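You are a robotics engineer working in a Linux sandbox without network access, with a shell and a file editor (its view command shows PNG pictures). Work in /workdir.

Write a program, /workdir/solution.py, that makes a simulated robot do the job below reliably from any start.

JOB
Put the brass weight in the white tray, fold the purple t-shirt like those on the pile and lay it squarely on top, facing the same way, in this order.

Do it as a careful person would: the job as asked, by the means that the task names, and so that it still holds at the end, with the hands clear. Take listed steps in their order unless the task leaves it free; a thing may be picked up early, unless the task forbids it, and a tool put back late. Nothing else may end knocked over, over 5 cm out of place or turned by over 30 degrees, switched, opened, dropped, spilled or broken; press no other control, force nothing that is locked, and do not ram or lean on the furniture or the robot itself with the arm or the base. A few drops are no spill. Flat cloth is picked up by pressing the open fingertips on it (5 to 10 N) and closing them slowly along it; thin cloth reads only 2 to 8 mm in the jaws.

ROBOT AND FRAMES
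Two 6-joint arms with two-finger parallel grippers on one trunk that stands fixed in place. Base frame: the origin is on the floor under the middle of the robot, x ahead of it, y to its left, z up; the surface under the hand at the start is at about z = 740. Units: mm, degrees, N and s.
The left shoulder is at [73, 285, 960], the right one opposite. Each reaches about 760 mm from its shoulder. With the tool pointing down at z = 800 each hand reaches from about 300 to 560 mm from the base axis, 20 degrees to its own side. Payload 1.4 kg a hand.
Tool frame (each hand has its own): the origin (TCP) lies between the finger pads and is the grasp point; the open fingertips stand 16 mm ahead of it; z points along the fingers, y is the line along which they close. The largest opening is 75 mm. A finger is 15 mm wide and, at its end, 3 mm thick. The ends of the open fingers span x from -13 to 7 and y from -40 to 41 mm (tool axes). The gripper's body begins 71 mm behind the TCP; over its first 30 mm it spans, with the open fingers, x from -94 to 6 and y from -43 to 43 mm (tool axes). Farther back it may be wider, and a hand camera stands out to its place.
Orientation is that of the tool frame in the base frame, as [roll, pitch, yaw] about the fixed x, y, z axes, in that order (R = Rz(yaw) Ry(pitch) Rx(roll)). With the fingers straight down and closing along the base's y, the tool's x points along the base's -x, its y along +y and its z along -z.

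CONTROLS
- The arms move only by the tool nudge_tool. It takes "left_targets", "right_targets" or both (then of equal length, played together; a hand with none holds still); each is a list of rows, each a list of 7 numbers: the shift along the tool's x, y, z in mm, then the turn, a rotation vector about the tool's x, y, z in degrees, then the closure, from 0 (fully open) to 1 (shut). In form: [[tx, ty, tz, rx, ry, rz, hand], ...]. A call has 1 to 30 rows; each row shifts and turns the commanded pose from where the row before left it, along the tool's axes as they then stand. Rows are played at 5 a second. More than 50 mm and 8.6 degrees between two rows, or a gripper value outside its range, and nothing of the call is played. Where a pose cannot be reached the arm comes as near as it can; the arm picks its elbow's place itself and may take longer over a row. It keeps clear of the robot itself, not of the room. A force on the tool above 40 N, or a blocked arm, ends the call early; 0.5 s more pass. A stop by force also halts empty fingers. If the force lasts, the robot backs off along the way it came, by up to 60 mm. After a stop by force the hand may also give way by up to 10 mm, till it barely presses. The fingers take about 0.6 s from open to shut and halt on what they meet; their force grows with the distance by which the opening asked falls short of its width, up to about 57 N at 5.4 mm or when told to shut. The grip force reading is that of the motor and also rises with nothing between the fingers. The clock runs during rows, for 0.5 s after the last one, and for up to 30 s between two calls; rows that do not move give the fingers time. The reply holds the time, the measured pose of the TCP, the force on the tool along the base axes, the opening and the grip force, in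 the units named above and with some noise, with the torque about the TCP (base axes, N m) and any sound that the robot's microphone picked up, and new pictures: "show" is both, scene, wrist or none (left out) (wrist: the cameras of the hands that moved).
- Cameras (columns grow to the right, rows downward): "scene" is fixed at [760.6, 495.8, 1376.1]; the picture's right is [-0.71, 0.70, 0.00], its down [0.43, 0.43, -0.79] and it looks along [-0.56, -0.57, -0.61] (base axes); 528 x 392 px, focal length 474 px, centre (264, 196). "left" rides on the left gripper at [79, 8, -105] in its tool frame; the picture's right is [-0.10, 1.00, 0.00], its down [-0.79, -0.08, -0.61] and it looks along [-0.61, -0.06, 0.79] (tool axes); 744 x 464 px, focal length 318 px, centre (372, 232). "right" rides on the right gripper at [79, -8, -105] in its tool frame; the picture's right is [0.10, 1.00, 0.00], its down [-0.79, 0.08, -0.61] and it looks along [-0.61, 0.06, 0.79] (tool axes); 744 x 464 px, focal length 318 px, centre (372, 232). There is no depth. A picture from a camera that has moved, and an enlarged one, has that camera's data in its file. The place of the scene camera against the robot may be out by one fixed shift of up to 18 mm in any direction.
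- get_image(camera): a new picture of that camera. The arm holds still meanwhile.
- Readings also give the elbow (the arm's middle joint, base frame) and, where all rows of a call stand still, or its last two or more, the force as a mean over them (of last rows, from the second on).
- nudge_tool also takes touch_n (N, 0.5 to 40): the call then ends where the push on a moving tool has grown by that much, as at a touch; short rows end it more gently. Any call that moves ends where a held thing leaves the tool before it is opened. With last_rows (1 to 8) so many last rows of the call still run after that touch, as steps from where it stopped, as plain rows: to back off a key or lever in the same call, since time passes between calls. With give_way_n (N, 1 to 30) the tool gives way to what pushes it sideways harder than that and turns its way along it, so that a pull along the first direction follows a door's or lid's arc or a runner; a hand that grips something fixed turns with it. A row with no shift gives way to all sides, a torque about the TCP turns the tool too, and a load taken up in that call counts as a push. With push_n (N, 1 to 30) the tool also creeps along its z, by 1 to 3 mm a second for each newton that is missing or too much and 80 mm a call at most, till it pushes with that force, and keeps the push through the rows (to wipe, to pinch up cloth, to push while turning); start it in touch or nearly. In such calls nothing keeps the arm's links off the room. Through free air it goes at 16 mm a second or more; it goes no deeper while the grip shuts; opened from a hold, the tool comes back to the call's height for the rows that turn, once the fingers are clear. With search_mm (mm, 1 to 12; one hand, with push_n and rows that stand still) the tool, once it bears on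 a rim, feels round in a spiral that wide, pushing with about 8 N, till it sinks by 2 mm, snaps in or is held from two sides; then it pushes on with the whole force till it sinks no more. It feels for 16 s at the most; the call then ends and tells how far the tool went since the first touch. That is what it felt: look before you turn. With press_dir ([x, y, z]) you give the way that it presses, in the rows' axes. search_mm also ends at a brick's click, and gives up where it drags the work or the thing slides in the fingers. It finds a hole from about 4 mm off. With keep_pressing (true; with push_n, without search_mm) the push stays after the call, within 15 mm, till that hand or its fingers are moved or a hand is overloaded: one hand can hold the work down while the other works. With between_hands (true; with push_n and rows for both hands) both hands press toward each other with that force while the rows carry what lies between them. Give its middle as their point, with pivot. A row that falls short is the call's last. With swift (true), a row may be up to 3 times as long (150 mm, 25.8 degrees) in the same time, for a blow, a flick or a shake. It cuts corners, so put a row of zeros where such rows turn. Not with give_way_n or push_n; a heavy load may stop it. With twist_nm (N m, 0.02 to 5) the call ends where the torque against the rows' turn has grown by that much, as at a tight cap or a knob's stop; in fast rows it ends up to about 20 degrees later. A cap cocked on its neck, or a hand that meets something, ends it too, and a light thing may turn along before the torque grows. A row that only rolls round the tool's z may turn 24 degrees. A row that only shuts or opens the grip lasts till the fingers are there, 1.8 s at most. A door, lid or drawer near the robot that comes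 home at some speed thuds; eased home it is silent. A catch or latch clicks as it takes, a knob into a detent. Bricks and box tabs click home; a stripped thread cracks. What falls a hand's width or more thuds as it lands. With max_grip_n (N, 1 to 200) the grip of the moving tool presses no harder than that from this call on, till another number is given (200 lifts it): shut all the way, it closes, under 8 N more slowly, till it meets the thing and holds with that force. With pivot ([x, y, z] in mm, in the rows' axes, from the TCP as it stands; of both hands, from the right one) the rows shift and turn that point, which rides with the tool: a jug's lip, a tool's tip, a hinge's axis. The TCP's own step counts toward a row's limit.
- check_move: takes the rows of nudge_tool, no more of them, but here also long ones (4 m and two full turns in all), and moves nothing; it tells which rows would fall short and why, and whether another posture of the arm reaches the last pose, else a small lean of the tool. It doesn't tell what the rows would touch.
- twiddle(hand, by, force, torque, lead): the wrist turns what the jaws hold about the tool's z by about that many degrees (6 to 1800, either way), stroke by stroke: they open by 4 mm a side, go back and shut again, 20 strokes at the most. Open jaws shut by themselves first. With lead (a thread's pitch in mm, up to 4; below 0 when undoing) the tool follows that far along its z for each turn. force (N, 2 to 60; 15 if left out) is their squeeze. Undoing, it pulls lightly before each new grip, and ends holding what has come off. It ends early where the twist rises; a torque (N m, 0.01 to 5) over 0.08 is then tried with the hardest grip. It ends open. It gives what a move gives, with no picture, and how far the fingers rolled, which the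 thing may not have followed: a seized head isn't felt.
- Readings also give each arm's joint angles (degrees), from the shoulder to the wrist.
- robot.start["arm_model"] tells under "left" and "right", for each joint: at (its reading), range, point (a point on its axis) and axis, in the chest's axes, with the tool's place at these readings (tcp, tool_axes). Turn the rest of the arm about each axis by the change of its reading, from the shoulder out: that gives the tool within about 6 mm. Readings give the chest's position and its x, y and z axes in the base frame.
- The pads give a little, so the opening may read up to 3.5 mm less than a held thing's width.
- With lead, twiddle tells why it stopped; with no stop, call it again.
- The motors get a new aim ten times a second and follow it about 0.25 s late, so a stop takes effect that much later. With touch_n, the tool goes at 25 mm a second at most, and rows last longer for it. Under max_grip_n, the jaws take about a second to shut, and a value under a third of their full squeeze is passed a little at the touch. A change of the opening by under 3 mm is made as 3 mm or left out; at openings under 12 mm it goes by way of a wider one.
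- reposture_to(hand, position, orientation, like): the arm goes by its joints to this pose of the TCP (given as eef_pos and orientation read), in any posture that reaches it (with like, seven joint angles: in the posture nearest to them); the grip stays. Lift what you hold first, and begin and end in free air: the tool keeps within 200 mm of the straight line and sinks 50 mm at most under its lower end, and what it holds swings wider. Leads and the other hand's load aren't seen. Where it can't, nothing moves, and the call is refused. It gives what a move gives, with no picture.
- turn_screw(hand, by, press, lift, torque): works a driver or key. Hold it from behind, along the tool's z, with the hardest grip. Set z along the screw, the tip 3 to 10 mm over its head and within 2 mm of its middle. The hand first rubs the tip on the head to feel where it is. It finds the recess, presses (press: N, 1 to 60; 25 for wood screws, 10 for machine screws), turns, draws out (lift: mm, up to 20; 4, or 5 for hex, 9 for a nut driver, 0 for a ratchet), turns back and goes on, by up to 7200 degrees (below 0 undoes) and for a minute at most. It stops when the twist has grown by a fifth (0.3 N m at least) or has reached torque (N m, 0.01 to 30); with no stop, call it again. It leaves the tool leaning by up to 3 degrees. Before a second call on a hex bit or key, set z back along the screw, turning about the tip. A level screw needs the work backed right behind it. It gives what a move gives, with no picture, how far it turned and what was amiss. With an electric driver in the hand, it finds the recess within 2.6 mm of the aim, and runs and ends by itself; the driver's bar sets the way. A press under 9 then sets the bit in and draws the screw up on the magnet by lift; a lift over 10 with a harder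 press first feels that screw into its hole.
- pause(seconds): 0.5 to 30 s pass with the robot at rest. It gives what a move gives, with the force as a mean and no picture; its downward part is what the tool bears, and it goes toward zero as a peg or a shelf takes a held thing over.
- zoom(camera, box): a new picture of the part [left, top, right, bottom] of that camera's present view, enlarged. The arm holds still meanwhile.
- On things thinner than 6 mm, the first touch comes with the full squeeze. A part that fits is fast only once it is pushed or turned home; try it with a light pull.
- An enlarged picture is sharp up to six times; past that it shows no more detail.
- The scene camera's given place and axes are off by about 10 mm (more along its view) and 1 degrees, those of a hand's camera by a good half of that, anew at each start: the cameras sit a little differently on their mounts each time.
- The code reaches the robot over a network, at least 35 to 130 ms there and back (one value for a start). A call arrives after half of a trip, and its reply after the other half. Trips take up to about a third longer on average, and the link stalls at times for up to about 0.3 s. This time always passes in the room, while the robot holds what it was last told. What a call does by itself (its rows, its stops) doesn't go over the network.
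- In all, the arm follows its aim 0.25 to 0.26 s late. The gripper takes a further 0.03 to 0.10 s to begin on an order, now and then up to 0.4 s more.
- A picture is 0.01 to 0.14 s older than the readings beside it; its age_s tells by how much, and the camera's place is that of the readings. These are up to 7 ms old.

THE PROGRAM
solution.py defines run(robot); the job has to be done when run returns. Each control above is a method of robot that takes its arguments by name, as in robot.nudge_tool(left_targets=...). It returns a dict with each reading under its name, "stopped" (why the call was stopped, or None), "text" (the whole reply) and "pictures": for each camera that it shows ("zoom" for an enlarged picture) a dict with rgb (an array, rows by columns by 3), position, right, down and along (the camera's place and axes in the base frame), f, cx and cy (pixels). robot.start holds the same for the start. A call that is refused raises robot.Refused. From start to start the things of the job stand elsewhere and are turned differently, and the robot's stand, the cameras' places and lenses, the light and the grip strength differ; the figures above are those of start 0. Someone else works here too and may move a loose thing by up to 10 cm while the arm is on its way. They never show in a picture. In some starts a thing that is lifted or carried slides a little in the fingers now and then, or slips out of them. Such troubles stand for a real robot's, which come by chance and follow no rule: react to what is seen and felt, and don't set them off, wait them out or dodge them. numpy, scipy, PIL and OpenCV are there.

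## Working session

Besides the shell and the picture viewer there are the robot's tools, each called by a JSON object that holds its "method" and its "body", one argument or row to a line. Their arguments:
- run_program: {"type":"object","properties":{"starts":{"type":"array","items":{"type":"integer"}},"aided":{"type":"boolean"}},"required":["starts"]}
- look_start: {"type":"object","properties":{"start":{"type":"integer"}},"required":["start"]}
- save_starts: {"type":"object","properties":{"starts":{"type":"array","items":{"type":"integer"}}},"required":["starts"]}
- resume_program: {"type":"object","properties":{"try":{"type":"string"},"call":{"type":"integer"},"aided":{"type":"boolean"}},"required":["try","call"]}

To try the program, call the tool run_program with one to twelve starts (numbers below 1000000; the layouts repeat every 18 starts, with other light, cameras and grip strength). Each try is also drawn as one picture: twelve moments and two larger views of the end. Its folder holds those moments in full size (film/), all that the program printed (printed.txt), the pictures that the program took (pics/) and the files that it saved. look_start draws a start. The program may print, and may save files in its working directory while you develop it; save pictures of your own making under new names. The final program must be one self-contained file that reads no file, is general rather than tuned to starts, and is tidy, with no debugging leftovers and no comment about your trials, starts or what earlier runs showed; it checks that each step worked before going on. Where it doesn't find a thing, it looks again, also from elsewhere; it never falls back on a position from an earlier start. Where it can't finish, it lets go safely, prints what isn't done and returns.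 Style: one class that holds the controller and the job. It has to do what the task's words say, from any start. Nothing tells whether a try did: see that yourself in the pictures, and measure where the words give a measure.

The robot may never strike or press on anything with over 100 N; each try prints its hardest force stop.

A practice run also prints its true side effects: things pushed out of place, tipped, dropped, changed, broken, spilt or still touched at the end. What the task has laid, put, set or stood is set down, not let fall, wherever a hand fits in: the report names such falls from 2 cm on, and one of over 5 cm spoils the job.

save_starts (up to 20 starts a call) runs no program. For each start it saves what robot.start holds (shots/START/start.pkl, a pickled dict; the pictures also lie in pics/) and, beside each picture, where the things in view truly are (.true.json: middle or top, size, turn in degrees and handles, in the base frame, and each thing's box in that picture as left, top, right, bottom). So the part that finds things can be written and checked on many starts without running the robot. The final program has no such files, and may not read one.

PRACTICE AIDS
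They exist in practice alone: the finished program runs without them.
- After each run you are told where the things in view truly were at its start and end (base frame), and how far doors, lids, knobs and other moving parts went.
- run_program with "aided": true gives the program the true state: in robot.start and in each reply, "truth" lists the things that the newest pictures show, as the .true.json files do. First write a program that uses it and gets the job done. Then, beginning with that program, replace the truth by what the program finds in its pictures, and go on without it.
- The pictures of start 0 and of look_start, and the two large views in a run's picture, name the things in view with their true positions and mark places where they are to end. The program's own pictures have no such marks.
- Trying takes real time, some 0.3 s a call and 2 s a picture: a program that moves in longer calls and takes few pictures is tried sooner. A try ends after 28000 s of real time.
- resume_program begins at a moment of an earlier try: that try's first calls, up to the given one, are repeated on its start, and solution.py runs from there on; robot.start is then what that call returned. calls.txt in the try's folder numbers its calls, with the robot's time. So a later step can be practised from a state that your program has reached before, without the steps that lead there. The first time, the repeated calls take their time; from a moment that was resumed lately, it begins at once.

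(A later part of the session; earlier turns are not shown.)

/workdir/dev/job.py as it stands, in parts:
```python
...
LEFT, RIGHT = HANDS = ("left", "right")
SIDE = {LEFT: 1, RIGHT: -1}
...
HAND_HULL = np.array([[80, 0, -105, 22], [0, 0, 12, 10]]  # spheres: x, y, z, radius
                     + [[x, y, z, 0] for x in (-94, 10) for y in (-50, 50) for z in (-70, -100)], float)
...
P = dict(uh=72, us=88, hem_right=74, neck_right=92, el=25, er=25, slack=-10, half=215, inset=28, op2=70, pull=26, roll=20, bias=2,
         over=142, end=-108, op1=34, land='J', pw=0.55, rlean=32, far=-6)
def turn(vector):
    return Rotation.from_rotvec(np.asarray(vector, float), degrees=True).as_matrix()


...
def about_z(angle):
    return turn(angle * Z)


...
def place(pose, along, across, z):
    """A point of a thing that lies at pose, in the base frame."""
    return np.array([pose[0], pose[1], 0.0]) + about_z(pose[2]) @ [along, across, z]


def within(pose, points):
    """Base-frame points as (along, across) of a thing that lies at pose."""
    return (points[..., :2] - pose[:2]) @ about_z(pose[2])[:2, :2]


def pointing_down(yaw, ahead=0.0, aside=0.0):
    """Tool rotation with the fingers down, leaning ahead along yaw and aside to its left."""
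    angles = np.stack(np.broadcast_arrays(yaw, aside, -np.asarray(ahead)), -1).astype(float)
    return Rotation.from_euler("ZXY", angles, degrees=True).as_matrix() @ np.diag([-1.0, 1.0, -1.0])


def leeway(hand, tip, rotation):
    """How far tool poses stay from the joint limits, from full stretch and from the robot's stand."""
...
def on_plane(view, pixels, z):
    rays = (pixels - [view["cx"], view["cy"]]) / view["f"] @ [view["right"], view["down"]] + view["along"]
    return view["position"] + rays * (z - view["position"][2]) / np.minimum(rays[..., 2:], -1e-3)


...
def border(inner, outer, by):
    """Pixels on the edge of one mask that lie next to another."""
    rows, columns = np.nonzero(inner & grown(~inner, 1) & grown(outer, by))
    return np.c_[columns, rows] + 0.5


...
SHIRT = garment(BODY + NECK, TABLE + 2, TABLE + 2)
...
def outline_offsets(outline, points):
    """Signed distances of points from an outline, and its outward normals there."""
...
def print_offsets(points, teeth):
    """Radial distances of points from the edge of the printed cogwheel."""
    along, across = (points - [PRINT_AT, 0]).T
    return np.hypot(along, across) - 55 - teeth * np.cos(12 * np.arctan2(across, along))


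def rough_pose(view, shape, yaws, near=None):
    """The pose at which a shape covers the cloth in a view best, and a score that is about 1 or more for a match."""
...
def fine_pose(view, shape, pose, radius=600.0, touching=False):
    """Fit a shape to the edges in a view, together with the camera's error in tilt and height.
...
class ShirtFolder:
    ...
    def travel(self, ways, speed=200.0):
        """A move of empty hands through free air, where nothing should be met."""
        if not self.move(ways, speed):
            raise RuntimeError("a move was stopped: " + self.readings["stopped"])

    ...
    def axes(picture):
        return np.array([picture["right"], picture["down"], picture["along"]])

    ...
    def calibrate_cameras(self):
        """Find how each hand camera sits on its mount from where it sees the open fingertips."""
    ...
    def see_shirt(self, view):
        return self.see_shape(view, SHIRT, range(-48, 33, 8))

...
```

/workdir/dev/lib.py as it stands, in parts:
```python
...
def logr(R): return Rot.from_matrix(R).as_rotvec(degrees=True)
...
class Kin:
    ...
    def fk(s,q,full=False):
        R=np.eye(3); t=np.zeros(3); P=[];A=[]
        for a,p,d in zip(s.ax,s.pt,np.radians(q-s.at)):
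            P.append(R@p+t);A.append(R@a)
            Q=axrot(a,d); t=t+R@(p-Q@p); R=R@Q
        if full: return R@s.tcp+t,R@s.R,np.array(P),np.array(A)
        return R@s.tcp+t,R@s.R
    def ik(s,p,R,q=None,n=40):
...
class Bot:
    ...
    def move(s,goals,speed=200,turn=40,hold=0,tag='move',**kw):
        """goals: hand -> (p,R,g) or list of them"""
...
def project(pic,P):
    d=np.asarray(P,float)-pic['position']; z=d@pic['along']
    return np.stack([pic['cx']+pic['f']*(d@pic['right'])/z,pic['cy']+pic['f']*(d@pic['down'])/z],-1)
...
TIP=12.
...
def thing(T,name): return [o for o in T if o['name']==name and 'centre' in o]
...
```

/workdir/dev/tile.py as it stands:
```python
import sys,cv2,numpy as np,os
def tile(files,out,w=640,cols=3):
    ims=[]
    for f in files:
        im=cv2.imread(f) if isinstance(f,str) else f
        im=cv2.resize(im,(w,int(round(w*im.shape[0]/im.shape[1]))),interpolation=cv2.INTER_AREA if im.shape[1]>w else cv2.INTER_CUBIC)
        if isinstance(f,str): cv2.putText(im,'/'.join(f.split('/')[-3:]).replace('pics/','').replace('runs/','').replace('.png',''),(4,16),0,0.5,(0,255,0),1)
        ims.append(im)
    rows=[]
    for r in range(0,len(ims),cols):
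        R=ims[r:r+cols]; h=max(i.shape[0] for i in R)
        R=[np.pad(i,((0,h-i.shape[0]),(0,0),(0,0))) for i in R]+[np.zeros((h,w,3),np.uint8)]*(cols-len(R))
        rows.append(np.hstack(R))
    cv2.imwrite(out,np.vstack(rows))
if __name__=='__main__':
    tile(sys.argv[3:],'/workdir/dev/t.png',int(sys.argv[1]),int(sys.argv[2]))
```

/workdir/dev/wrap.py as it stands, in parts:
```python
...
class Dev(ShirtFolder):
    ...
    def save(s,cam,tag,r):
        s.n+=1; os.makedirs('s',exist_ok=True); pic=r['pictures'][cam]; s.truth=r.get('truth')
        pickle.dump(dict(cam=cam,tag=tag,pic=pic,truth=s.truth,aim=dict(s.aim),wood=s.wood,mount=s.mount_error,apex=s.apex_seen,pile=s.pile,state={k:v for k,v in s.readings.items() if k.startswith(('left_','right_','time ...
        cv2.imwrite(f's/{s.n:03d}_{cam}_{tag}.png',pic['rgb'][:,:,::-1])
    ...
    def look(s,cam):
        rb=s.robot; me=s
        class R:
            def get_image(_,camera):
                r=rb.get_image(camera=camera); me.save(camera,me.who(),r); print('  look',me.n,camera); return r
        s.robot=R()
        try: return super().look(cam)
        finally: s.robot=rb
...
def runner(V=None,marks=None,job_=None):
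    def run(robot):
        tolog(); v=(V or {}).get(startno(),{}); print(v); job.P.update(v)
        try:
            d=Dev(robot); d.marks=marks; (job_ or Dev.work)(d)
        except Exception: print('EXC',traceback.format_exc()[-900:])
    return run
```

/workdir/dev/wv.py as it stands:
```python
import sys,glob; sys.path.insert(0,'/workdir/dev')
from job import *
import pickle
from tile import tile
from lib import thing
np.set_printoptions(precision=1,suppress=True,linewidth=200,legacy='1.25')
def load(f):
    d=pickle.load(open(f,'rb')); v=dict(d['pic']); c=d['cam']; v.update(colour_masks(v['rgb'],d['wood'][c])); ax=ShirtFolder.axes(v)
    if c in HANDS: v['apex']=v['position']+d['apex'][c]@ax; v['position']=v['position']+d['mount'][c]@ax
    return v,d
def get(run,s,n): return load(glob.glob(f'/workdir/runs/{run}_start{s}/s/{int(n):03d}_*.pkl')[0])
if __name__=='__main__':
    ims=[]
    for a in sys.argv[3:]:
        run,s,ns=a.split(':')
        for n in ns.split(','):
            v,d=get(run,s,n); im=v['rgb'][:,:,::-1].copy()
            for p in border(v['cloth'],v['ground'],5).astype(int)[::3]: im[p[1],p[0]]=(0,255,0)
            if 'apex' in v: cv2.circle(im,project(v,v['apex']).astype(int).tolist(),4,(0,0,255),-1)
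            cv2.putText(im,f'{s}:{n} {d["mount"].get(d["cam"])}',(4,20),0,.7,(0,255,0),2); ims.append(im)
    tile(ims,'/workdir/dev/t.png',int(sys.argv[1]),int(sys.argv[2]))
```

View /workdir/dev/t.png

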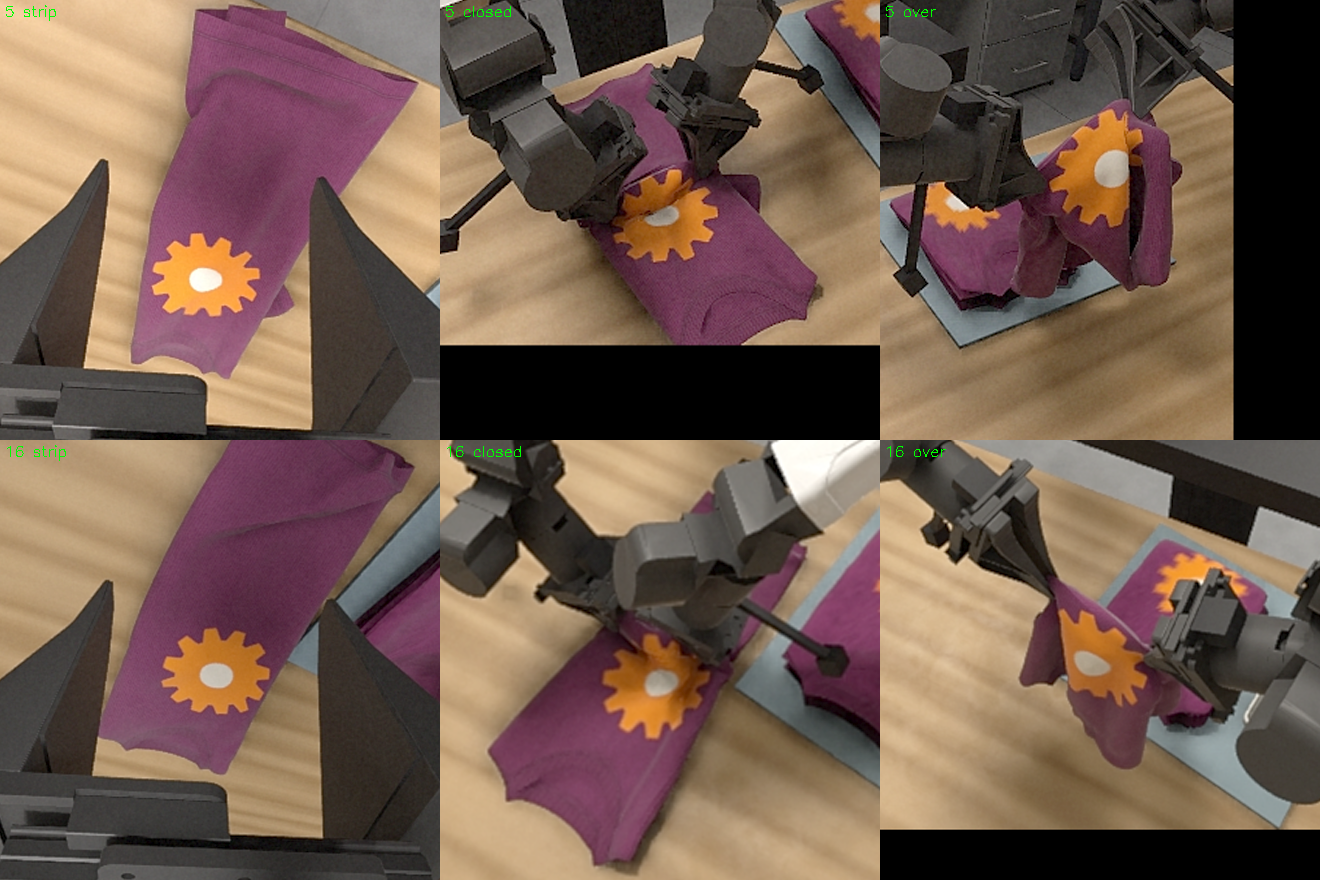

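```bash
cd /workdir && python -c "
import pickle,numpy as np
d=pickle.load(open('shots/5/start.pkl','rb')); m=d['arm_model']; print(m.keys()); print(m['right']); print({k:d[k] for k in d if k.startswith('right')}); print(d['chest position'],d['chest axes']); print({k:v for k,v in d['pictures']['right'].items() if k!='rgb'})
"; cat dev/lib.py | head -40; cat dev/lay.py | head -20; grep -n "def " dev/v2.py
```

```text
dict_keys(['left', 'right'])
{'at': [32.75, 18.61, 0.0, 83.55, 77.12, 90.48, 32.56], 'range': [[-148.0, 173.0], [-88.0, 118.0], [0.0, 0.0], [2.0, 175.0], [-88.0, 88.0], [2.0, 178.0], [-118.0, 118.0]], 'point': [[60.0, -300.0, -40.9], [76.8, -289.2, 0.0], [76.8, -289.2, 0.0], [147.7, -243.6, 250.2], [359.7, -107.2, 257.3], [393.7, -85.4, 183.8], [361.1, -106.7, 148.0]], 'axis': [[0.0, 0.0, 1.0], [-0.5409, 0.8411, 0.0], [0.0, 0.0, 0.0], [-0.5409, 0.8411, 0.0], [-0.5409, 0.8411, 0.0], [-0.841, -0.5409, -0.0126], [0.0151, -0.0003, -0.9999]], 'slides': [False, False, False, False, False, False, False], 'tcp': [319.1, -106.9, 16.3], 'tool_axes': [[-0.9999, -0.0032, -0.0151], [-0.0032, 1.0, -0.0003], [0.0151, -0.0003, -0.9999]]}
{'right_eef_pos': [319.2, -106.7, 976.4], 'right_orientation': [180.0, 0.9, -179.8], 'right_contact_force': [0.2, 0.1, 0.5], 'right_moment': [-0.01, -0.01, 0.02], 'right_gripper_width': 75.0, 'right_grip_force': 0.0, 'right_joint angles': [32.7, 18.6, 0.0, 83.5, 77.1, 90.5, 32.6], 'right_elbow': [148.1, -244.1, 1210.0]}
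[0.2, -0.0, 960.0] [[1.0, 0.0004, 0.0], [-0.0004, 1.0, 0.0], [0.0, 0.0, 1.0]]
{'position': array([ 238. , -114.7, 1079.6]), 'right': array([-0.1011,  0.9949, -0.    ]), 'down': array([0.7782, 0.079 , 0.6231]), 'along': array([ 0.6199,  0.0629, -0.7822]), 'f': 318.5, 'cx': 372.0, 'cy': 232.0, 'age_s': 0.032}
import numpy as np, os, time, pickle, cv2
from scipy.spatial.transform import Rotation as Rot
H=('left','right')
DOWN=np.diag([-1.,1.,-1.])
def rv(v): return Rot.from_rotvec(np.asarray(v,float),degrees=True).as_matrix()
def logr(R): return Rot.from_matrix(R).as_rotvec(degrees=True)
def rz(a): return rv([0,0,a])
def eul(o): return Rot.from_euler('xyz',o,degrees=True).as_matrix()
def unit(v): v=np.asarray(v,float); return v/np.linalg.norm(v)
def startno(): return int(os.getcwd().split('start')[-1].split('_')[0])
def axrot(a,t):
    K=np.array([[0,-a[2],a[1]],[a[2],0,-a[0]],[-a[1],a[0],0]])
    return np.eye(3)+np.sin(t)*K+(1-np.cos(t))*K@K
J=[0,1,3,4,5,6]
class Kin:
    def __init__(s,m,chest=(0,0,960)):
        s.at=np.array(m['at'])[J]; s.rng=np.array(m['range'])[J]
        s.pt=np.array(m['point'])[J]+chest; s.ax=np.array([unit(a) for a in np.array(m['axis'])[J]])
        s.tcp=np.array(m['tcp'])+chest; s.R=Rot.from_matrix(np.array(m['tool_axes']).T).as_matrix()
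    def fk(s,q,full=False):
        R=np.eye(3); t=np.zeros(3); P=[];A=[]
        for a,p,d in zip(s.ax,s.pt,np.radians(q-s.at)):
            P.append(R@p+t);A.append(R@a)
            Q=axrot(a,d); t=t+R@(p-Q@p); R=R@Q
        if full: return R@s.tcp+t,R@s.R,np.array(P),np.array(A)
        return R@s.tcp+t,R@s.R
    def ik(s,p,R,q=None,n=40):
        q=s.at.copy() if q is None else np.array(q,float)
        for i in range(n):
            p0,R0,P,A=s.fk(q,True)
            e=np.r_[p-p0,200*np.radians(logr(R@R0.T))]
            if np.linalg.norm(e)<0.2: break
            Jm=np.vstack([np.cross(A,p0-P).T,200*A.T])
            d=np.degrees(np.linalg.solve(Jm.T@Jm+30*np.eye(6),Jm.T@e))
            d*=min(1,20/np.abs(d).max())
            q=np.clip(q+d,s.rng[:,0],s.rng[:,1])
        return q,np.linalg.norm(e)
class Bot:
    def __init__(s,robot):
        s.r=robot; s.last=robot.start
import sys; sys.path.insert(0,'/workdir/dev')
from lib import *
import json,glob
def layout(k):
    T={}
    for f in sorted(glob.glob(f'/workdir/shots/{k}/**/*.true.json',recursive=True)):
        d=json.load(open(f)); d=d if isinstance(d,list) else d.get('things',d)
        for o in d:
            if 'centre' in o: T[(o['name'],round(o['centre'][2]))]=o
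    return list(T.values())
if __name__=='__main__':
    for k in range(18):
        T=layout(k); sh=thing(T,'purple t-shirt')[0]; p=max(thing(T,'folded purple t-shirt'),key=lambda o:o['centre'][2]); b=thing(T,'shirt pile board')[0]; t=thing(T,'white tray')[0]; w=thing(T,'brass weight')[0]
        print(k,sh['corners'][0][0],sh['centre'][1],'pile',p['centre'][:2],round(p['yaw']+90),'board',b['centre'][:2],b['yaw'],'tray',t['centre'][:2],t['yaw'],'w',w['centre'][:2])
    print([o['name'] for o in T]); print(sh); print(p)
3:def az(h,p): return np.degrees(np.arctan2(p[1]-BASE[h][1],p[0]-BASE[h][0]))
4:def margin(h,tip,R): return aik(h,tip-TIP*R[...,2],R)[1]
5:def fit(h,tip,R,need=8,least=None):
11:def spheres(h,tip,R):
19:def gap(L,Rr):
24:    def __init__(s,robot):
29:    def width(s,h): return s.last[h+'_gripper_width']
30:    def tip(s,h):
33:    def run(s,paths,tag,**kw):
43:    def go(s,goals,speed=200,turn=36,rest=0,tag='go',**kw):
59:    def stance(s,h,p,yaw,a0=0,b=0):
62:    def pinch(s,G,depth=14,step=6,tag='pinch'):
72:    def snap(s,*a,**k):
74:    def look(s,tag,cams=('scene',)):
81:    def weight(s,T):
92:    def strip(s,sh,half):
```

```bash
cd /workdir && cat > dev/calx.py <<'E'
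from wrap import *
from lib import Kin,J
def job_(s):
    sh=s.see_shirt(s.look('scene')); print(sh)
    pickle.dump(dict(model=s.robot.start['arm_model'],sh=sh),open('model.pkl','wb'))
    s.calibrate_cameras()
    rng=np.random.default_rng(0); out=np.array([place(sh,a,b,742) for a,b in SHIRT['outline']]); cog=place(sh,280,0,742)
    for h,o in ((RIGHT,LEFT),(LEFT,RIGHT)):
        s.travel({o:[(np.array([300,480*SIDE[o],980.]),pointing_down(20*SIDE[o]),75)]})
        K=Kin(s.robot.start['arm_model'][h]); C=[]
        while len(C)<150:
            tip=rng.uniform([230,-560 if h==RIGHT else -250,870],[720,150 if h==RIGHT else 300,1080]); R=pointing_down(rng.uniform(-150,150),rng.uniform(-40,60),rng.uniform(-70,70))
            if leeway(h,tip,R)<12 or (tip+(HAND_HULL[:,:3]-TIP)@R.T)[:,2].min()<860: continue
            v=dict(position=tip+R@[79,8*SIDE[h],-117],right=R@[-.1*SIDE[h],1,0],down=R@[-.79,-.08*SIDE[h],-.61],along=R@[-.61,-.06*SIDE[h],.79],f=318,cx=372,cy=232)
            ok=lambda p:(abs(project(v,p)-[372,190])<[330,160]).all(-1)
            if not ok(cog) or ok(out).mean()<.6: continue
            q,e=K.ik(tip-R@TIP,R)
            if e<1: C.append((q,tip,R))
        S=[C.pop()]
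        for _ in range(17): S.append(C.pop(int(np.argmax([min(np.linalg.norm((c[0]-d[0])*[1.5,1.5,1.5,1,1,.6]) for d in S) for c in C]))))
        while S:
            q=np.array(s.readings[h+'_joint angles'])[J]; _,tip,R=S.pop(int(np.argmin([np.linalg.norm(c[0]-q) for c in S])))
            try: s.move({h:[(tip,R,75),(None,),(None,)]},speed=240)
            except RuntimeError as e: print(e); continue
            s.save(h,'cal',s.robot.get_image(camera=h))
        s.travel({h:[(np.array([350,300*SIDE[h],980.]),pointing_down(0),75)]})
Dev.who=lambda s:'x'
E
cat > solution.py <<'E'
import sys; sys.path.insert(0,'/workdir/dev')
from calx import *
run=runner(job_=job_)
E
```

```text
(no output)
```

{"method": "run_program", "body": {
  "starts": [5,0,3,12,16,2,1013,4],
  "aided": true
}}

```text
start 5: the program ran to its end; ended at 124 s after 83 calls; force stops 0; side effects: none; picture: runs/020_start5/film.png
truly, at the start (base frame, mm): brass weight middle [386.0, -4.0, 757.0], turned 71.0 degrees; white tray top [494.0, 400.0, 752.0], turned 86.0 degrees; purple t-shirt middle [579.0, -205.0, 742.0], its own corners (two of the hem, then the upper outer ends) [[348.0, -38.0, 742.0], [348.0, -371.0, 742.0], [694.0, -457.0, 743.0], [694.0, 48.0, 743.0]], the middle of its top edge [782.0, -205.0, 742.0], 100% lying open; folded purple t-shirt middle [476.0, 228.0, 779.0], turned -93.0 degrees; folded purple t-shirt middle [486.0, 228.0, 758.0], turned -96.0 degrees; shirt pile board middle [477.0, 283.0, 744.0], turned -94.0 degrees; white tray middle [494.0, 400.0, 759.0], turned -94.0 degrees
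truly, at the end (base frame, mm): brass weight middle [386.0, -4.0, 757.0], turned 71.0 degrees; white tray top [494.0, 400.0, 752.0], turned 86.0 degrees; purple t-shirt middle [579.0, -205.0, 742.0], its own corners (two of the hem, then the upper outer ends) [[348.0, -38.0, 742.0], [348.0, -371.0, 742.0], [694.0, -457.0, 743.0], [694.0, 48.0, 743.0]], the middle of its top edge [782.0, -205.0, 742.0], 100% lying open; folded purple t-shirt middle [476.0, 228.0, 779.0], turned -93.0 degrees; folded purple t-shirt middle [486.0, 228.0, 758.0], turned -96.0 degrees; shirt pile board middle [477.0, 283.0, 744.0], turned -94.0 degrees; white tray middle [494.0, 400.0, 759.0], turned -94.0 degrees

start 0: the program ran to its end; ended at 117 s after 85 calls; force stops 0; side effects: none; picture: runs/020_start0/film.png
truly, at the start (base frame, mm): brass weight middle [332.0, -154.0, 757.0], turned 71.0 degrees; white tray top [392.0, 241.0, 752.0], turned 90.0 degrees; purple t-shirt middle [479.0, -355.0, 742.0], its own corners (two of the hem, then the upper outer ends) [[248.0, -188.0, 742.0], [248.0, -521.0, 742.0], [594.0, -607.0, 743.0], [594.0, -103.0, 743.0]], the middle of its top edge [682.0, -355.0, 742.0], 100% lying open; folded purple t-shirt middle [388.0, 68.0, 779.0], turned -88.0 degrees; folded purple t-shirt middle [398.0, 73.0, 758.0], turned -91.0 degrees; shirt pile board middle [384.0, 123.0, 744.0], turned -90.0 degrees; white tray middle [392.0, 241.0, 759.0], turned -90.0 degrees
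truly, at the end (base frame, mm): brass weight middle [332.0, -154.0, 757.0], turned 71.0 degrees; white tray top [392.0, 241.0, 752.0], turned 90.0 degrees; purple t-shirt middle [479.0, -355.0, 742.0], its own corners (two of the hem, then the upper outer ends) [[248.0, -188.0, 742.0], [248.0, -521.0, 742.0], [594.0, -607.0, 743.0], [594.0, -103.0, 743.0]], the middle of its top edge [682.0, -355.0, 742.0], 100% lying open; white tray middle [392.0, 241.0, 759.0], turned -90.0 degrees; shirt pile board middle [384.0, 123.0, 744.0], turned -90.0 degrees; folded purple t-shirt middle [388.0, 68.0, 779.0], turned -88.0 degrees; folded purple t-shirt middle [398.0, 73.0, 758.0], turned -91.0 degrees

start 3: the program ran to its end; ended at 126 s after 87 calls; force stops 0; side effects: none; picture: runs/020_start3/film.png
truly, at the start (base frame, mm): brass weight middle [297.0, -169.0, 757.0], turned 67.0 degrees; white tray top [501.0, 200.0, 752.0], turned 93.0 degrees; purple t-shirt middle [530.0, -405.0, 742.0], its own corners (two of the hem, then the upper outer ends) [[298.0, -238.0, 742.0], [298.0, -571.0, 742.0], [644.0, -657.0, 743.0], [644.0, -152.0, 743.0]], the middle of its top edge [732.0, -405.0, 742.0], 100% lying open; folded purple t-shirt middle [505.0, 27.0, 779.0], turned -86.0 degrees; folded purple t-shirt middle [517.0, 34.0, 758.0], turned -88.0 degrees; shirt pile board middle [499.0, 82.0, 744.0], turned -87.0 degrees; white tray middle [501.0, 200.0, 759.0], turned -87.0 degrees
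truly, at the end (base frame, mm): brass weight middle [297.0, -169.0, 757.0], turned 67.0 degrees; white tray top [501.0, 200.0, 752.0], turned 93.0 degrees; purple t-shirt middle [530.0, -405.0, 742.0], its own corners (two of the hem, then the upper outer ends) [[298.0, -238.0, 742.0], [298.0, -571.0, 742.0], [644.0, -657.0, 743.0], [644.0, -152.0, 743.0]], the middle of its top edge [732.0, -405.0, 742.0], 100% lying open; white tray middle [501.0, 200.0, 759.0], turned -87.0 degrees; shirt pile board middle [499.0, 82.0, 744.0], turned -87.0 degrees; folded purple t-shirt middle [505.0, 27.0, 779.0], turned -86.0 degrees; folded purple t-shirt middle [517.0, 34.0, 758.0], turned -88.0 degrees

start 12: the program ran to its end; ended at 111 s after 91 calls; force stops 0; side effects: none; picture: runs/020_start12/film.png
truly, at the start (base frame, mm): brass weight middle [353.0, -55.0, 757.0], turned 84.0 degrees; white tray top [479.0, 350.0, 752.0], turned 102.0 degrees; purple t-shirt middle [529.0, -255.0, 742.0], its own corners (two of the hem, then the upper outer ends) [[298.0, -88.0, 742.0], [298.0, -421.0, 742.0], [644.0, -507.0, 743.0], [644.0, -3.0, 743.0]], the middle of its top edge [732.0, -255.0, 742.0], 100% lying open; folded purple t-shirt middle [509.0, 180.0, 779.0], turned -77.0 degrees; folded purple t-shirt middle [519.0, 192.0, 758.0], turned -80.0 degrees; shirt pile board middle [495.0, 233.0, 744.0], turned -78.0 degrees; white tray middle [479.0, 350.0, 759.0], turned -78.0 degrees
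truly, at the end (base frame, mm): brass weight middle [353.0, -55.0, 757.0], turned 84.0 degrees; white tray top [479.0, 350.0, 752.0], turned 102.0 degrees; purple t-shirt middle [529.0, -255.0, 742.0], its own corners (two of the hem, then the upper outer ends) [[298.0, -88.0, 742.0], [298.0, -421.0, 742.0], [644.0, -507.0, 743.0], [644.0, -3.0, 743.0]], the middle of its top edge [732.0, -255.0, 742.0], 100% lying open; white tray middle [479.0, 350.0, 759.0], turned -78.0 degrees; folded purple t-shirt middle [509.0, 180.0, 779.0], turned -77.0 degrees; shirt pile board middle [495.0, 233.0, 744.0], turned -78.0 degrees; folded purple t-shirt middle [519.0, 192.0, 758.0], turned -80.0 degrees

start 16: the program ran to its end; ended at 116 s after 85 calls; force stops 0; side effects: none; picture: runs/020_start16/film.png
truly, at the start (base frame, mm): brass weight middle [306.0, -137.0, 757.0], turned 93.0 degrees; white tray top [413.0, 226.0, 752.0], turned 80.0 degrees; purple t-shirt middle [479.0, -355.0, 742.0], its own corners (two of the hem, then the upper outer ends) [[248.0, -188.0, 742.0], [248.0, -521.0, 742.0], [594.0, -607.0, 743.0], [594.0, -103.0, 743.0]], the middle of its top edge [682.0, -355.0, 742.0], 100% lying open; folded purple t-shirt middle [377.0, 57.0, 779.0], turned -99.0 degrees; folded purple t-shirt middle [387.0, 53.0, 758.0], turned -101.0 degrees; shirt pile board middle [384.0, 111.0, 744.0], turned -100.0 degrees; white tray middle [413.0, 226.0, 759.0], turned -100.0 degrees
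truly, at the end (base frame, mm): brass weight middle [306.0, -137.0, 757.0], turned 93.0 degrees; white tray top [413.0, 226.0, 752.0], turned 80.0 degrees; purple t-shirt middle [479.0, -355.0, 742.0], its own corners (two of the hem, then the upper outer ends) [[248.0, -188.0, 742.0], [248.0, -521.0, 742.0], [594.0, -607.0, 743.0], [594.0, -103.0, 743.0]], the middle of its top edge [682.0, -355.0, 742.0], 100% lying open; white tray middle [413.0, 226.0, 759.0], turned -100.0 degrees; shirt pile board middle [384.0, 111.0, 744.0], turned -100.0 degrees; folded purple t-shirt middle [377.0, 57.0, 779.0], turned -99.0 degrees; folded purple t-shirt middle [387.0, 53.0, 758.0], turned -101.0 degrees

start 2: the program ran to its end; ended at 108 s after 85 calls; force stops 0; side effects: none; picture: runs/020_start2/film.png
truly, at the start (base frame, mm): brass weight middle [299.0, -107.0, 757.0], turned 85.0 degrees; white tray top [378.0, 251.0, 752.0], turned 90.0 degrees; purple t-shirt middle [479.0, -305.0, 742.0], its own corners (two of the hem, then the upper outer ends) [[248.0, -138.0, 742.0], [248.0, -471.0, 742.0], [594.0, -557.0, 743.0], [594.0, -53.0, 743.0]], the middle of its top edge [682.0, -305.0, 742.0], 100% lying open; folded purple t-shirt middle [373.0, 79.0, 779.0], turned -88.0 degrees; folded purple t-shirt middle [383.0, 83.0, 758.0], turned -91.0 degrees; shirt pile board middle [370.0, 133.0, 744.0], turned -90.0 degrees; white tray middle [378.0, 251.0, 759.0], turned -90.0 degrees
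truly, at the end (base frame, mm): brass weight middle [299.0, -107.0, 757.0], turned 85.0 degrees; white tray top [378.0, 251.0, 752.0], turned 90.0 degrees; purple t-shirt middle [479.0, -305.0, 742.0], its own corners (two of the hem, then the upper outer ends) [[248.0, -138.0, 742.0], [248.0, -471.0, 742.0], [594.0, -557.0, 743.0], [594.0, -53.0, 743.0]], the middle of its top edge [682.0, -305.0, 742.0], 100% lying open; white tray middle [378.0, 251.0, 759.0], turned -90.0 degrees; shirt pile board middle [370.0, 133.0, 744.0], turned -90.0 degrees; folded purple t-shirt middle [373.0, 79.0, 779.0], turned -88.0 degrees; folded purple t-shirt middle [383.0, 83.0, 758.0], turned -91.0 degrees

start 1013: the program ran to its end; ended at 111 s after 83 calls; force stops 0; side effects: none; picture: runs/020_start1013/film.png
truly, at the start (base frame, mm): brass weight middle [386.0, -4.0, 757.0], turned 71.0 degrees; white tray top [494.0, 399.0, 752.0], turned 86.0 degrees; purple t-shirt middle [579.0, -205.0, 742.0], its own corners (two of the hem, then the upper outer ends) [[348.0, -38.0, 742.0], [348.0, -371.0, 742.0], [694.0, -457.0, 743.0], [694.0, 47.0, 743.0]], the middle of its top edge [782.0, -205.0, 742.0], 100% lying open; folded purple t-shirt middle [476.0, 228.0, 779.0], turned -93.0 degrees; folded purple t-shirt middle [486.0, 227.0, 758.0], turned -96.0 degrees; shirt pile board middle [477.0, 282.0, 744.0], turned -94.0 degrees; white tray middle [494.0, 399.0, 759.0], turned -94.0 degrees
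truly, at the end (base frame, mm): brass weight middle [386.0, -4.0, 757.0], turned 71.0 degrees; white tray top [494.0, 399.0, 752.0], turned 86.0 degrees; purple t-shirt middle [579.0, -205.0, 742.0], its own corners (two of the hem, then the upper outer ends) [[348.0, -38.0, 742.0], [348.0, -371.0, 742.0], [694.0, -457.0, 743.0], [694.0, 47.0, 743.0]], the middle of its top edge [782.0, -205.0, 742.0], 100% lying open; folded purple t-shirt middle [476.0, 228.0, 779.0], turned -93.0 degrees; folded purple t-shirt middle [486.0, 227.0, 758.0], turned -96.0 degrees; shirt pile board middle [477.0, 282.0, 744.0], turned -94.0 degrees; white tray middle [494.0, 399.0, 759.0], turned -94.0 degrees

start 4: the program ran to its end; ended at 117 s after 99 calls; force stops 0; side effects: none; picture: runs/020_start4/film.png
truly, at the start (base frame, mm): brass weight middle [471.0, -148.0, 757.0], turned 90.0 degrees; white tray top [526.0, 241.0, 752.0], turned 83.0 degrees; purple t-shirt middle [579.0, -355.0, 742.0], its own corners (two of the hem, then the upper outer ends) [[348.0, -188.0, 742.0], [348.0, -521.0, 742.0], [694.0, -607.0, 743.0], [694.0, -103.0, 743.0]], the middle of its top edge [782.0, -355.0, 742.0], 100% lying open; folded purple t-shirt middle [499.0, 71.0, 779.0], turned -96.0 degrees; folded purple t-shirt middle [509.0, 68.0, 758.0], turned -99.0 degrees; shirt pile board middle [503.0, 125.0, 744.0], turned -97.0 degrees; white tray middle [526.0, 241.0, 759.0], turned -97.0 degrees
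truly, at the end (base frame, mm): brass weight middle [471.0, -148.0, 757.0], turned 90.0 degrees; white tray top [526.0, 241.0, 752.0], turned 83.0 degrees; purple t-shirt middle [579.0, -355.0, 742.0], its own corners (two of the hem, then the upper outer ends) [[348.0, -188.0, 742.0], [348.0, -521.0, 742.0], [694.0, -607.0, 743.0], [694.0, -103.0, 743.0]], the middle of its top edge [782.0, -355.0, 742.0], 100% lying open; white tray middle [526.0, 241.0, 759.0], turned -97.0 degrees; shirt pile board middle [503.0, 125.0, 744.0], turned -97.0 degrees; folded purple t-shirt middle [499.0, 71.0, 779.0], turned -96.0 degrees; folded purple t-shirt middle [509.0, 68.0, 758.0], turned -99.0 degrees
```

```bash
cd /workdir/dev && cat > cal1.py <<'E'
from wv import *
from lib import Kin,J,eul
import job; job.P['pw']=0.05
def pose_fit(v,true):
    p0,sc=rough_pose(v,SHIRT,range(-24,25,8),true); p,_=fine_pose(v,SHIRT,p0,900)
    if p is None: return None
    g=v['fit'][0]; piv=v['apex']; T=turn([g[3],g[4],0]); pos=piv+T@(v['position']-piv)-g[5]*Z
    Rz=about_z(true[2]-g[2]); pos=place(true,0,0,0)+Rz@(pos-place(g,0,0,0)); R=Rz@T
    E=border(v['cloth'],v['ground'],4)[::3]; C=border(v['orange'],v['purple'],3)
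    def cam(x):
        Q=turn(x[3:])@R; return dict(v,position=pos+x[:3],**{a:Q@v[a] for a in('right','down','along')})
    def off(c,E,C,t=5.5): return np.r_[outline_offsets(SHIRT['outline'],within(true,on_plane(c,E,742)))[0],print_offsets(within(true,on_plane(c,C,743)),t)]
    x=np.zeros(6)
    for gate in (20,9):
        c=cam(x); o=off(c,E,C); E,C=E[abs(o[:len(E)])<gate],C[abs(o[len(E):])<gate]; o=off(c,E,C,0)
        sc=np.maximum(np.hypot(off(c,E+[1,0],C+[1,0],0)-o,off(c,E+[0,1],C+[0,1],0)-o),1.); sc[len(E):]*=2
        r=least_squares(lambda x:off(cam(x),E,C)/sc,x,loss='cauchy',f_scale=1.,x_scale=[5,5,5,1,1,1]); x=r.x
    return dict(pos=pos+x[:3],R=turn(x[3:])@R,H=r.jac.T@r.jac,rms=np.median(abs(r.fun)),E=E,C=C,sc=sc)
out={}
for k in map(int,sys.argv[2:]):
    d=f'/workdir/runs/{sys.argv[1]}_start{k}'; M=pickle.load(open(d+'/model.pkl','rb')); out[k]=dict(model=M['model'],views=[])
    for f in sorted(glob.glob(d+'/s/*_cal.pkl')):
        v,p=load(f); sh=thing(p['truth'],'purple t-shirt')
        if not sh: continue
        oc=np.array(sh[0]['own_corners']); true=np.r_[oc[:2,:2].mean(0),0]; r=pose_fit(v,true)
        if r is None: print(k,f[-22:],'none'); continue
        h=p['cam']; r.update(h=h,q=np.array(p['state'][h+'_joint angles'])[J],view={a:p['pic'][a] for a in p['pic'] if a!='rgb'},mount=p['mount'][h],apex=v['apex'],true=true,state=p['state'],aim=p['aim'][h]); out[k]['views'].append(r)
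        r['tip']=r['pos']+r['R']@(v['apex']-v['position'])-v['apex']
        if k==5: print(h[0],r['q'].round(),'tip err',r['tip'].round(),'rot',Rotation.from_matrix(r['R']).as_rotvec(degrees=True),f"{r['rms']:.2f}",len(r['E']))
    pickle.dump(out[k],open(f'/tmp/cal_{k}.pkl','wb'))
E
(python cal1.py 020 0 3 12 16 > /tmp/o1 2>&1 &  python cal1.py 020 5 2 1013 4; wait); cat /tmp/o1
```

```text
r [ 66.  30.  56.  66. 124.  69.] tip err [  2. -16. -15.] rot [-7.8  0.3  0.2] 0.72 255
r [ 34.  34.  79.   8. 113.  98.] tip err [ 16.   2. -40.] rot [-7.5  4.5 -1.1] 0.70 306
r [ -2.  35. 109. -17.  65.  85.] tip err [ 11.   7. -21.] rot [-2.6  5.9 -0.3] 0.88 196
r [ 47.   6. 144. -28. 110.  86.] tip err [-24. -24. -19.] rot [-4.7  1.8  2.4] 0.54 202
r [ 10. -20. 139.  47.  67.  74.] tip err [-5.  4. -9.] rot [-4.2  4.1  1.1] 0.60 367
r [ 7. 26. 72. 61. 55. 85.] tip err [ 8.  8. -4.] rot [-4.   6.   1.3] 0.47 348
r [  7.  -4. 102.  64.  85. -38.] tip err [-7. -8. -3.] rot [-2.5  4.3  1. ] 0.59 445
r [-30.  31.  60.  48.  64. -58.] tip err [  6.  10. -27.] rot [1.7 4.2 1. ] 0.87 277
r [ -47.   -4.   94.   64.   50. -100.] tip err [ 2. 10. -9.] rot [2.2 3.6 0.7] 0.52 357
r [-38. -37. 127.  42.  89. -82.] tip err [ -4.   7. -13.] rot [1.4 4.5 0.4] 0.49 290
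r [ 13. -48. 156.  25. 106. -84.] tip err [  2.  -7. -19.] rot [-2.9  3.9  0.8] 0.65 303
r [-31.   2. 130.  -5.  67. -64.] tip err [ 20.  13. -35.] rot [ 2.3  4.2 -0.7] 0.36 287
r [ -6.  35.  95.  -5.  84. -68.] tip err [  8.  -1. -28.] rot [-0.   4.7  0.3] 0.90 305
r [ 16.  48.  45.  49. 124. -52.] tip err [  7.  -6. -14.] rot [-4.2  7.4  0.5] 0.86 253
r [ 37.  13. 113.  22. 150. -36.] tip err [12. -8.  3.] rot [-5.2  3.4  0.7] 0.65 349
r [  -2.   11.  162.  -63.   76. -100.] tip err [-21. -67. -15.] rot [ 0.   0.4 20.5] 0.79 107
r [-37. -27. 156.   6.  31.  35.] tip err [-68.  29. -63.] rot [  2.5  -3.4 -16.3] 0.61 101
r [ 80. -29. 127.  51. 148. 108.] tip err [  7. -15. -17.] rot [-2.1 -0.3 -0.9] 0.44 284
l [-15.  16. 122.  72.  22. -41.] tip err [ 39. -64. -52.] rot [-3.  -3.6 -0.4] 0.35 115
l [-23. -45. 153.  46.  53. -63.] tip err [ 22. -77.  -5.] rot [-0.4 -2.  -1.6] 0.62 98
l [  14.  -18.  132.   13.   62. -105.] tip err [-44. -67.  16.] rot [ 1.8 -4.7  4.9] 0.72 155
l [ -0.  31.  87.   8.  38. -92.] tip err [-11.   6.  17.] rot [-0.9 -4.  -1.9] 0.76 341
l [ 48.  36. 104. -18. 110. -84.] tip err [-4. -2. 13.] rot [-1.9 -0.7 -2. ] 0.50 478
l [ 26.  13. 157. -58. 105. -83.] tip err [-2. -6.  6.] rot [-2.1 -2.5 -1.6] 0.44 203
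l [ 12.  -6. 146. -11.  56.  10.] tip err [-6. -3.  5.] rot [-2.3 -3.8 -0.6] 0.46 243
l [ -2.   6. 118.  38.  45.  68.] tip err [ 23. -71. -55.] rot [-1.3 -6.5  9.6] 1.11 149
l [53. 36. 95. -6. 73. 40.] tip err [-16.   0.   9.] rot [-3.1 -2.  -0.6] 0.74 249
l [42. 70. 46. -1. 92. 83.] tip err [-11.   2.   7.] rot [-2.  -2.4 -2.5] 0.89 99
l [ 74.  32.  68.  35. 127.  79.] tip err [-24.  -6.   5.] rot [-2.3 -0.2 -2.2] 0.59 281
l [ 43.  41.  61.  68. 106. -13.] tip err [-8. -4.  7.] rot [-3.4 -0.2 -0.8] 0.61 387
l [ 29.  -7. 104.  45. 124. -39.] tip err [19. -1.  9.] rot [-2.7  0.7 -3.2] 0.34 161
l [ 78.  -1. 133.  14. 132.  -5.] tip err [-18. -41.  -1.] rot [-1.  -0.1 -0. ] 0.47 265
l [ 82.  42.  87.  18. 162. -18.] tip err [-12. -19.  -5.] rot [-1.1  0.9 -0.2] 0.38 285
l [ 74. -57. 151.  46. 145. -51.] tip err [-17.   9.   6.] rot [-3.7  0.3 -1.8] 0.42 237
l [ 47.   2. 146. -14.  81. 102.] tip err [ -5. -54. -12.] rot [-1.  -4.8  0.4] 0.70 284
l [ 6. 51. 53. 54. 19. 36.] tip err [-9. 12. 17.] rot [-1.9 -3.3 -0.9] 0.55 271
3 rt3/s/030_left_cal.pkl none
```

```bash
cd /workdir/dev && cat > cal2.py <<'E'
from wv import *
from lib import Kin,J,eul,logr
def torque(K,q):
    p,R,P,A=K.fk(q,True); m=[(1,(P[1]+P[2])/2,1.2),(2,(P[2]+P[3])/2,0.8),(3,(P[3]+P[4])/2,.4),(5,P[5]+(p-P[5])*.25,.9)]
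    return np.array([sum(A[j]@np.cross(c-P[j],[0,0,-9.8*w])/1000 for i,c,w in m if i>=j) for j in range(6)])
def fit(k,h,terms,show=False):
    D=pickle.load(open(f'/tmp/cal_{k}.pkl','rb')); K=Kin(D['model'][h]); V=[v for v in D['views'] if v['h']==h and len(v['E'])>170]
    for v in V:
        C=np.linalg.inv(v['H'])*25+np.diag([1,1,1,.03,.03,.03]); v['W']=np.linalg.cholesky(np.linalg.inv(C)).T; v['fk']=K.fk(v['q']); v['tq']=torque(K,v['q']); v['ax']=ShirtFolder.axes(v['view'])
    sd=np.r_[[4]*6,[4]*3,[.8]*3,[.03*('g' in terms)+1e-6]*6,np.array([0,.5,.5,2,2,2])*('t' in terms)+1e-6,np.array([8,8,8,1,1,1])*('b' in terms)+1e-6,[4*('r' in terms)+1e-6]*3]
    def pred(x,v):
        p0,R0=v['fk']; p,R=K.fk(v['q']+x[:6]+x[12:18]*(v['q']-[0,20,95,40,90,0])+x[18:24]*v['tq']); Q=R@turn(x[30:33])@R0.T; B=turn(x[27:30])
        return B@(p+Q@(v['view']['position']+(v['mount']+x[6:9])@v['ax']-p0)-[400,0,800])+[400,0,800]+x[24:27], B@Q@turn(x[9:12]@v['ax'])
    def err(x,v): p,R=pred(x,v); return np.r_[p-v['pos'],logr(R@v['R'].T)]
    def f(x):
        e=np.array([v['W']@err(x,v) for v in V]); return np.r_[(e/(1+(e**2).sum(1,keepdims=True)/12)**.4).ravel(),x/sd]
    r=least_squares(f,np.zeros(33),x_scale=sd,max_nfev=25); x=r.x
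    e=[]
    for v in V:
        p,R=pred(x,v); a=v['apex']-v['view']['position']; e.append(np.r_[p+R@a-v['pos']-v['R']@a,logr(R@v['R'].T)])
    print(k,h[0],terms,len(V),f'cost {r.cost:.0f} res',np.median(abs(np.array(e)),0)*1.5,'off',x[:6],*(['gain',x[12:18]*100] if 'g' in terms else []),*(['sag',(x[19:24]*10).round()] if 't' in terms else []),*(['base',x[24:30]] if 'b' in terms else []),*(['rot',x[30:]] if 'r' in terms else []),'cam',x[6:12])
if __name__=='__main__':
  for k in map(int,sys.argv[2:]):
    for h in ('right','left'):
        for t in sys.argv[1].split(','): fit(k,h,t)
E
time python cal2.py o,g,t,b,r 5 0
```

```text
5 r o 16 cost 79 res [5.5 6.1 8.4 1.1 0.3 0.3] off [ 0.4  2.5 -4.8  7.8  1.5 -1.1] cam [ 2.1 -6.6  9.9 -0.3 -0.5 -0.7]
5 r g 16 cost 70 res [7.2 4.3 7.4 1.3 0.4 0.6] off [ 0.5  2.8 -5.   7.4  1.6 -0.9] gain [-1.3 -1.5 -0.3 -1.   0.1 -0.4] cam [ 2.6 -7.1  7.  -0.3 -0.5 -0.8]
5 r t 16 cost 73 res [5.  4.6 7.7 1.4 0.6 0.4] off [ 0.4  2.6 -4.8  6.9  1.5 -1. ] sag [-0.  0. 11. -3.  8.] cam [ 2.2 -7.5 10.4 -0.3 -0.6 -0.8]
5 r b 16 cost 59 res [6.6 1.9 8.  1.1 0.3 0.2] off [-0.2  1.3 -2.   6.7  1.4 -1. ] base [13.2  5.  -2.3 -0.2 -0.4  0.6] cam [ 2.2 -5.1 -0.8 -0.4 -0.4 -0.6]
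5 r r 16 cost 78 res [6.  5.2 7.7 1.  0.3 0.3] off [ 0.4  2.4 -4.8  7.8  1.5 -0.3] rot [ 0.8 -1.  -0.9] cam [ 0.7 -5.4  9.8  0.5  0.  -0.1]
5 l o 12 cost 51 res [8.2 6.9 6.2 0.9 0.9 1.1] off [-0.  -0.3  0.4 -2.7 -2.4 -0.5] cam [ -0.8   2.  -12.8  -0.2   0.1   0.2]
5 l g 12 cost 43 res [7.4 7.1 6.1 0.7 0.7 0.7] off [-0.6 -1.6  1.9 -3.1 -2.3 -0.5] gain [ 1.3  1.2 -0.3 -0.1  0.3 -0.2] cam [-0.9  0.7 -9.5 -0.1 -0.   0.1]
5 l t 12 cost 46 res [8.  6.7 6.8 0.7 0.8 1. ] off [-0.  -1.6  1.  -2.6 -2.3 -0.5] sag [ 1. -0. -1.  1. 15.] cam [ -1.2   0.8 -12.6  -0.2  -0.    0.1]
5 l b 12 cost 38 res [4.9 6.5 4.5 0.9 0.7 0.9] off [-0.2  0.7 -1.2 -2.1 -2.5 -0.8] base [-11.2   5.9   1.8   0.   -0.3   0.4] cam [ 0.5 -0.7 -5.8 -0.2  0.  -0. ]
5 l r 12 cost 51 res [8.1 6.8 6.2 0.9 0.9 1.1] off [-0.1 -0.3  0.4 -2.7 -2.4 -0.3] rot [-0.2 -0.1  0.2] cam [ -0.5   2.  -12.9  -0.2  -0.1   0. ]
0 r o 15 cost 58 res [6.4 5.3 6.5 1.6 1.  0.6] off [-0.9  0.8 -2.2  2.9 -2.1  5.9] cam [ 1.8 -2.9  2.3 -0.1 -0.3 -0.1]
0 r g 15 cost 51 res [5.6 3.5 5.  1.  1.1 0.8] off [-0.9  1.1 -2.5  2.7 -2.1  5.8] gain [-0.7  0.4  1.   0.3 -0.1 -0.5] cam [ 1.1 -3.5  0.6 -0.1 -0.3 -0. ]
0 r t 15 cost 56 res [6.6 4.6 6.3 1.3 1.  0.6] off [-0.9  0.9 -1.6  2.7 -2.1  5.8] sag [-0. -1.  2. -2. 20.] cam [ 1.4 -3.6  2.1 -0.1 -0.3 -0.1]
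0 r b 15 cost 38 res [8.2 4.7 4.4 1.1 0.9 0.5] off [-1.   1.3 -0.7  1.8 -2.1  6.2] base [ 5.8 -3.1  4.6 -0.3 -1.1  0.7] cam [ 2.  -0.1 -4.2  0.3 -0.2 -0.1]
0 r r 15 cost 57 res [6.2 5.3 6.1 1.6 1.  0.6] off [-0.9  0.7 -2.2  2.9 -2.1  3.9] rot [ 0.4 -0.3  2.1] cam [ 2.4 -2.4  2.3  0.2  0.1  0.1]
0 l o 12 cost 31 res [3.8 3.9 4.4 0.6 0.6 0.4] off [-0.2 -0.8  1.4 -1.6  0.2 -0.4] cam [-0.2 -1.7 -7.1 -0.4 -0.2 -0.1]
0 l g 12 cost 28 res [3.5 3.9 3.1 0.7 0.7 0.4] off [-0.4 -1.1  1.6 -1.4  0.2 -0.4] gain [0.4 1.2 0.3 0.1 0.3 0.2] cam [-0.4 -0.8 -6.5 -0.3 -0.2 -0.1]
0 l t 12 cost 29 res [4.7 3.8 3.4 0.6 0.9 0.5] off [-0.2 -1.7  1.8 -1.7  0.2 -0.4] sag [ 1. -0.  3.  0. -3.] cam [-0.5 -1.3 -6.2 -0.3 -0.1 -0. ]
0 l b 12 cost 27 res [5.3 5.  3.8 0.6 0.6 0.3] off [-0.2  0.3  0.6 -1.5  0.   0.1] base [-0.3  4.3  3.9  0.  -0.6 -0.4] cam [-0.6 -1.2 -5.4 -0.2 -0.2 -0.1]
0 l r 12 cost 31 res [3.9 3.8 4.5 0.6 0.6 0.4] off [-0.2 -0.8  1.4 -1.5  0.2 -0.3] rot [ 0.2 -0.6  0.1] cam [-0.4 -0.8 -7.   0.1 -0.1  0. ]
real	0m34.104s
user	0m34.248s
sys	0m0.032s
```

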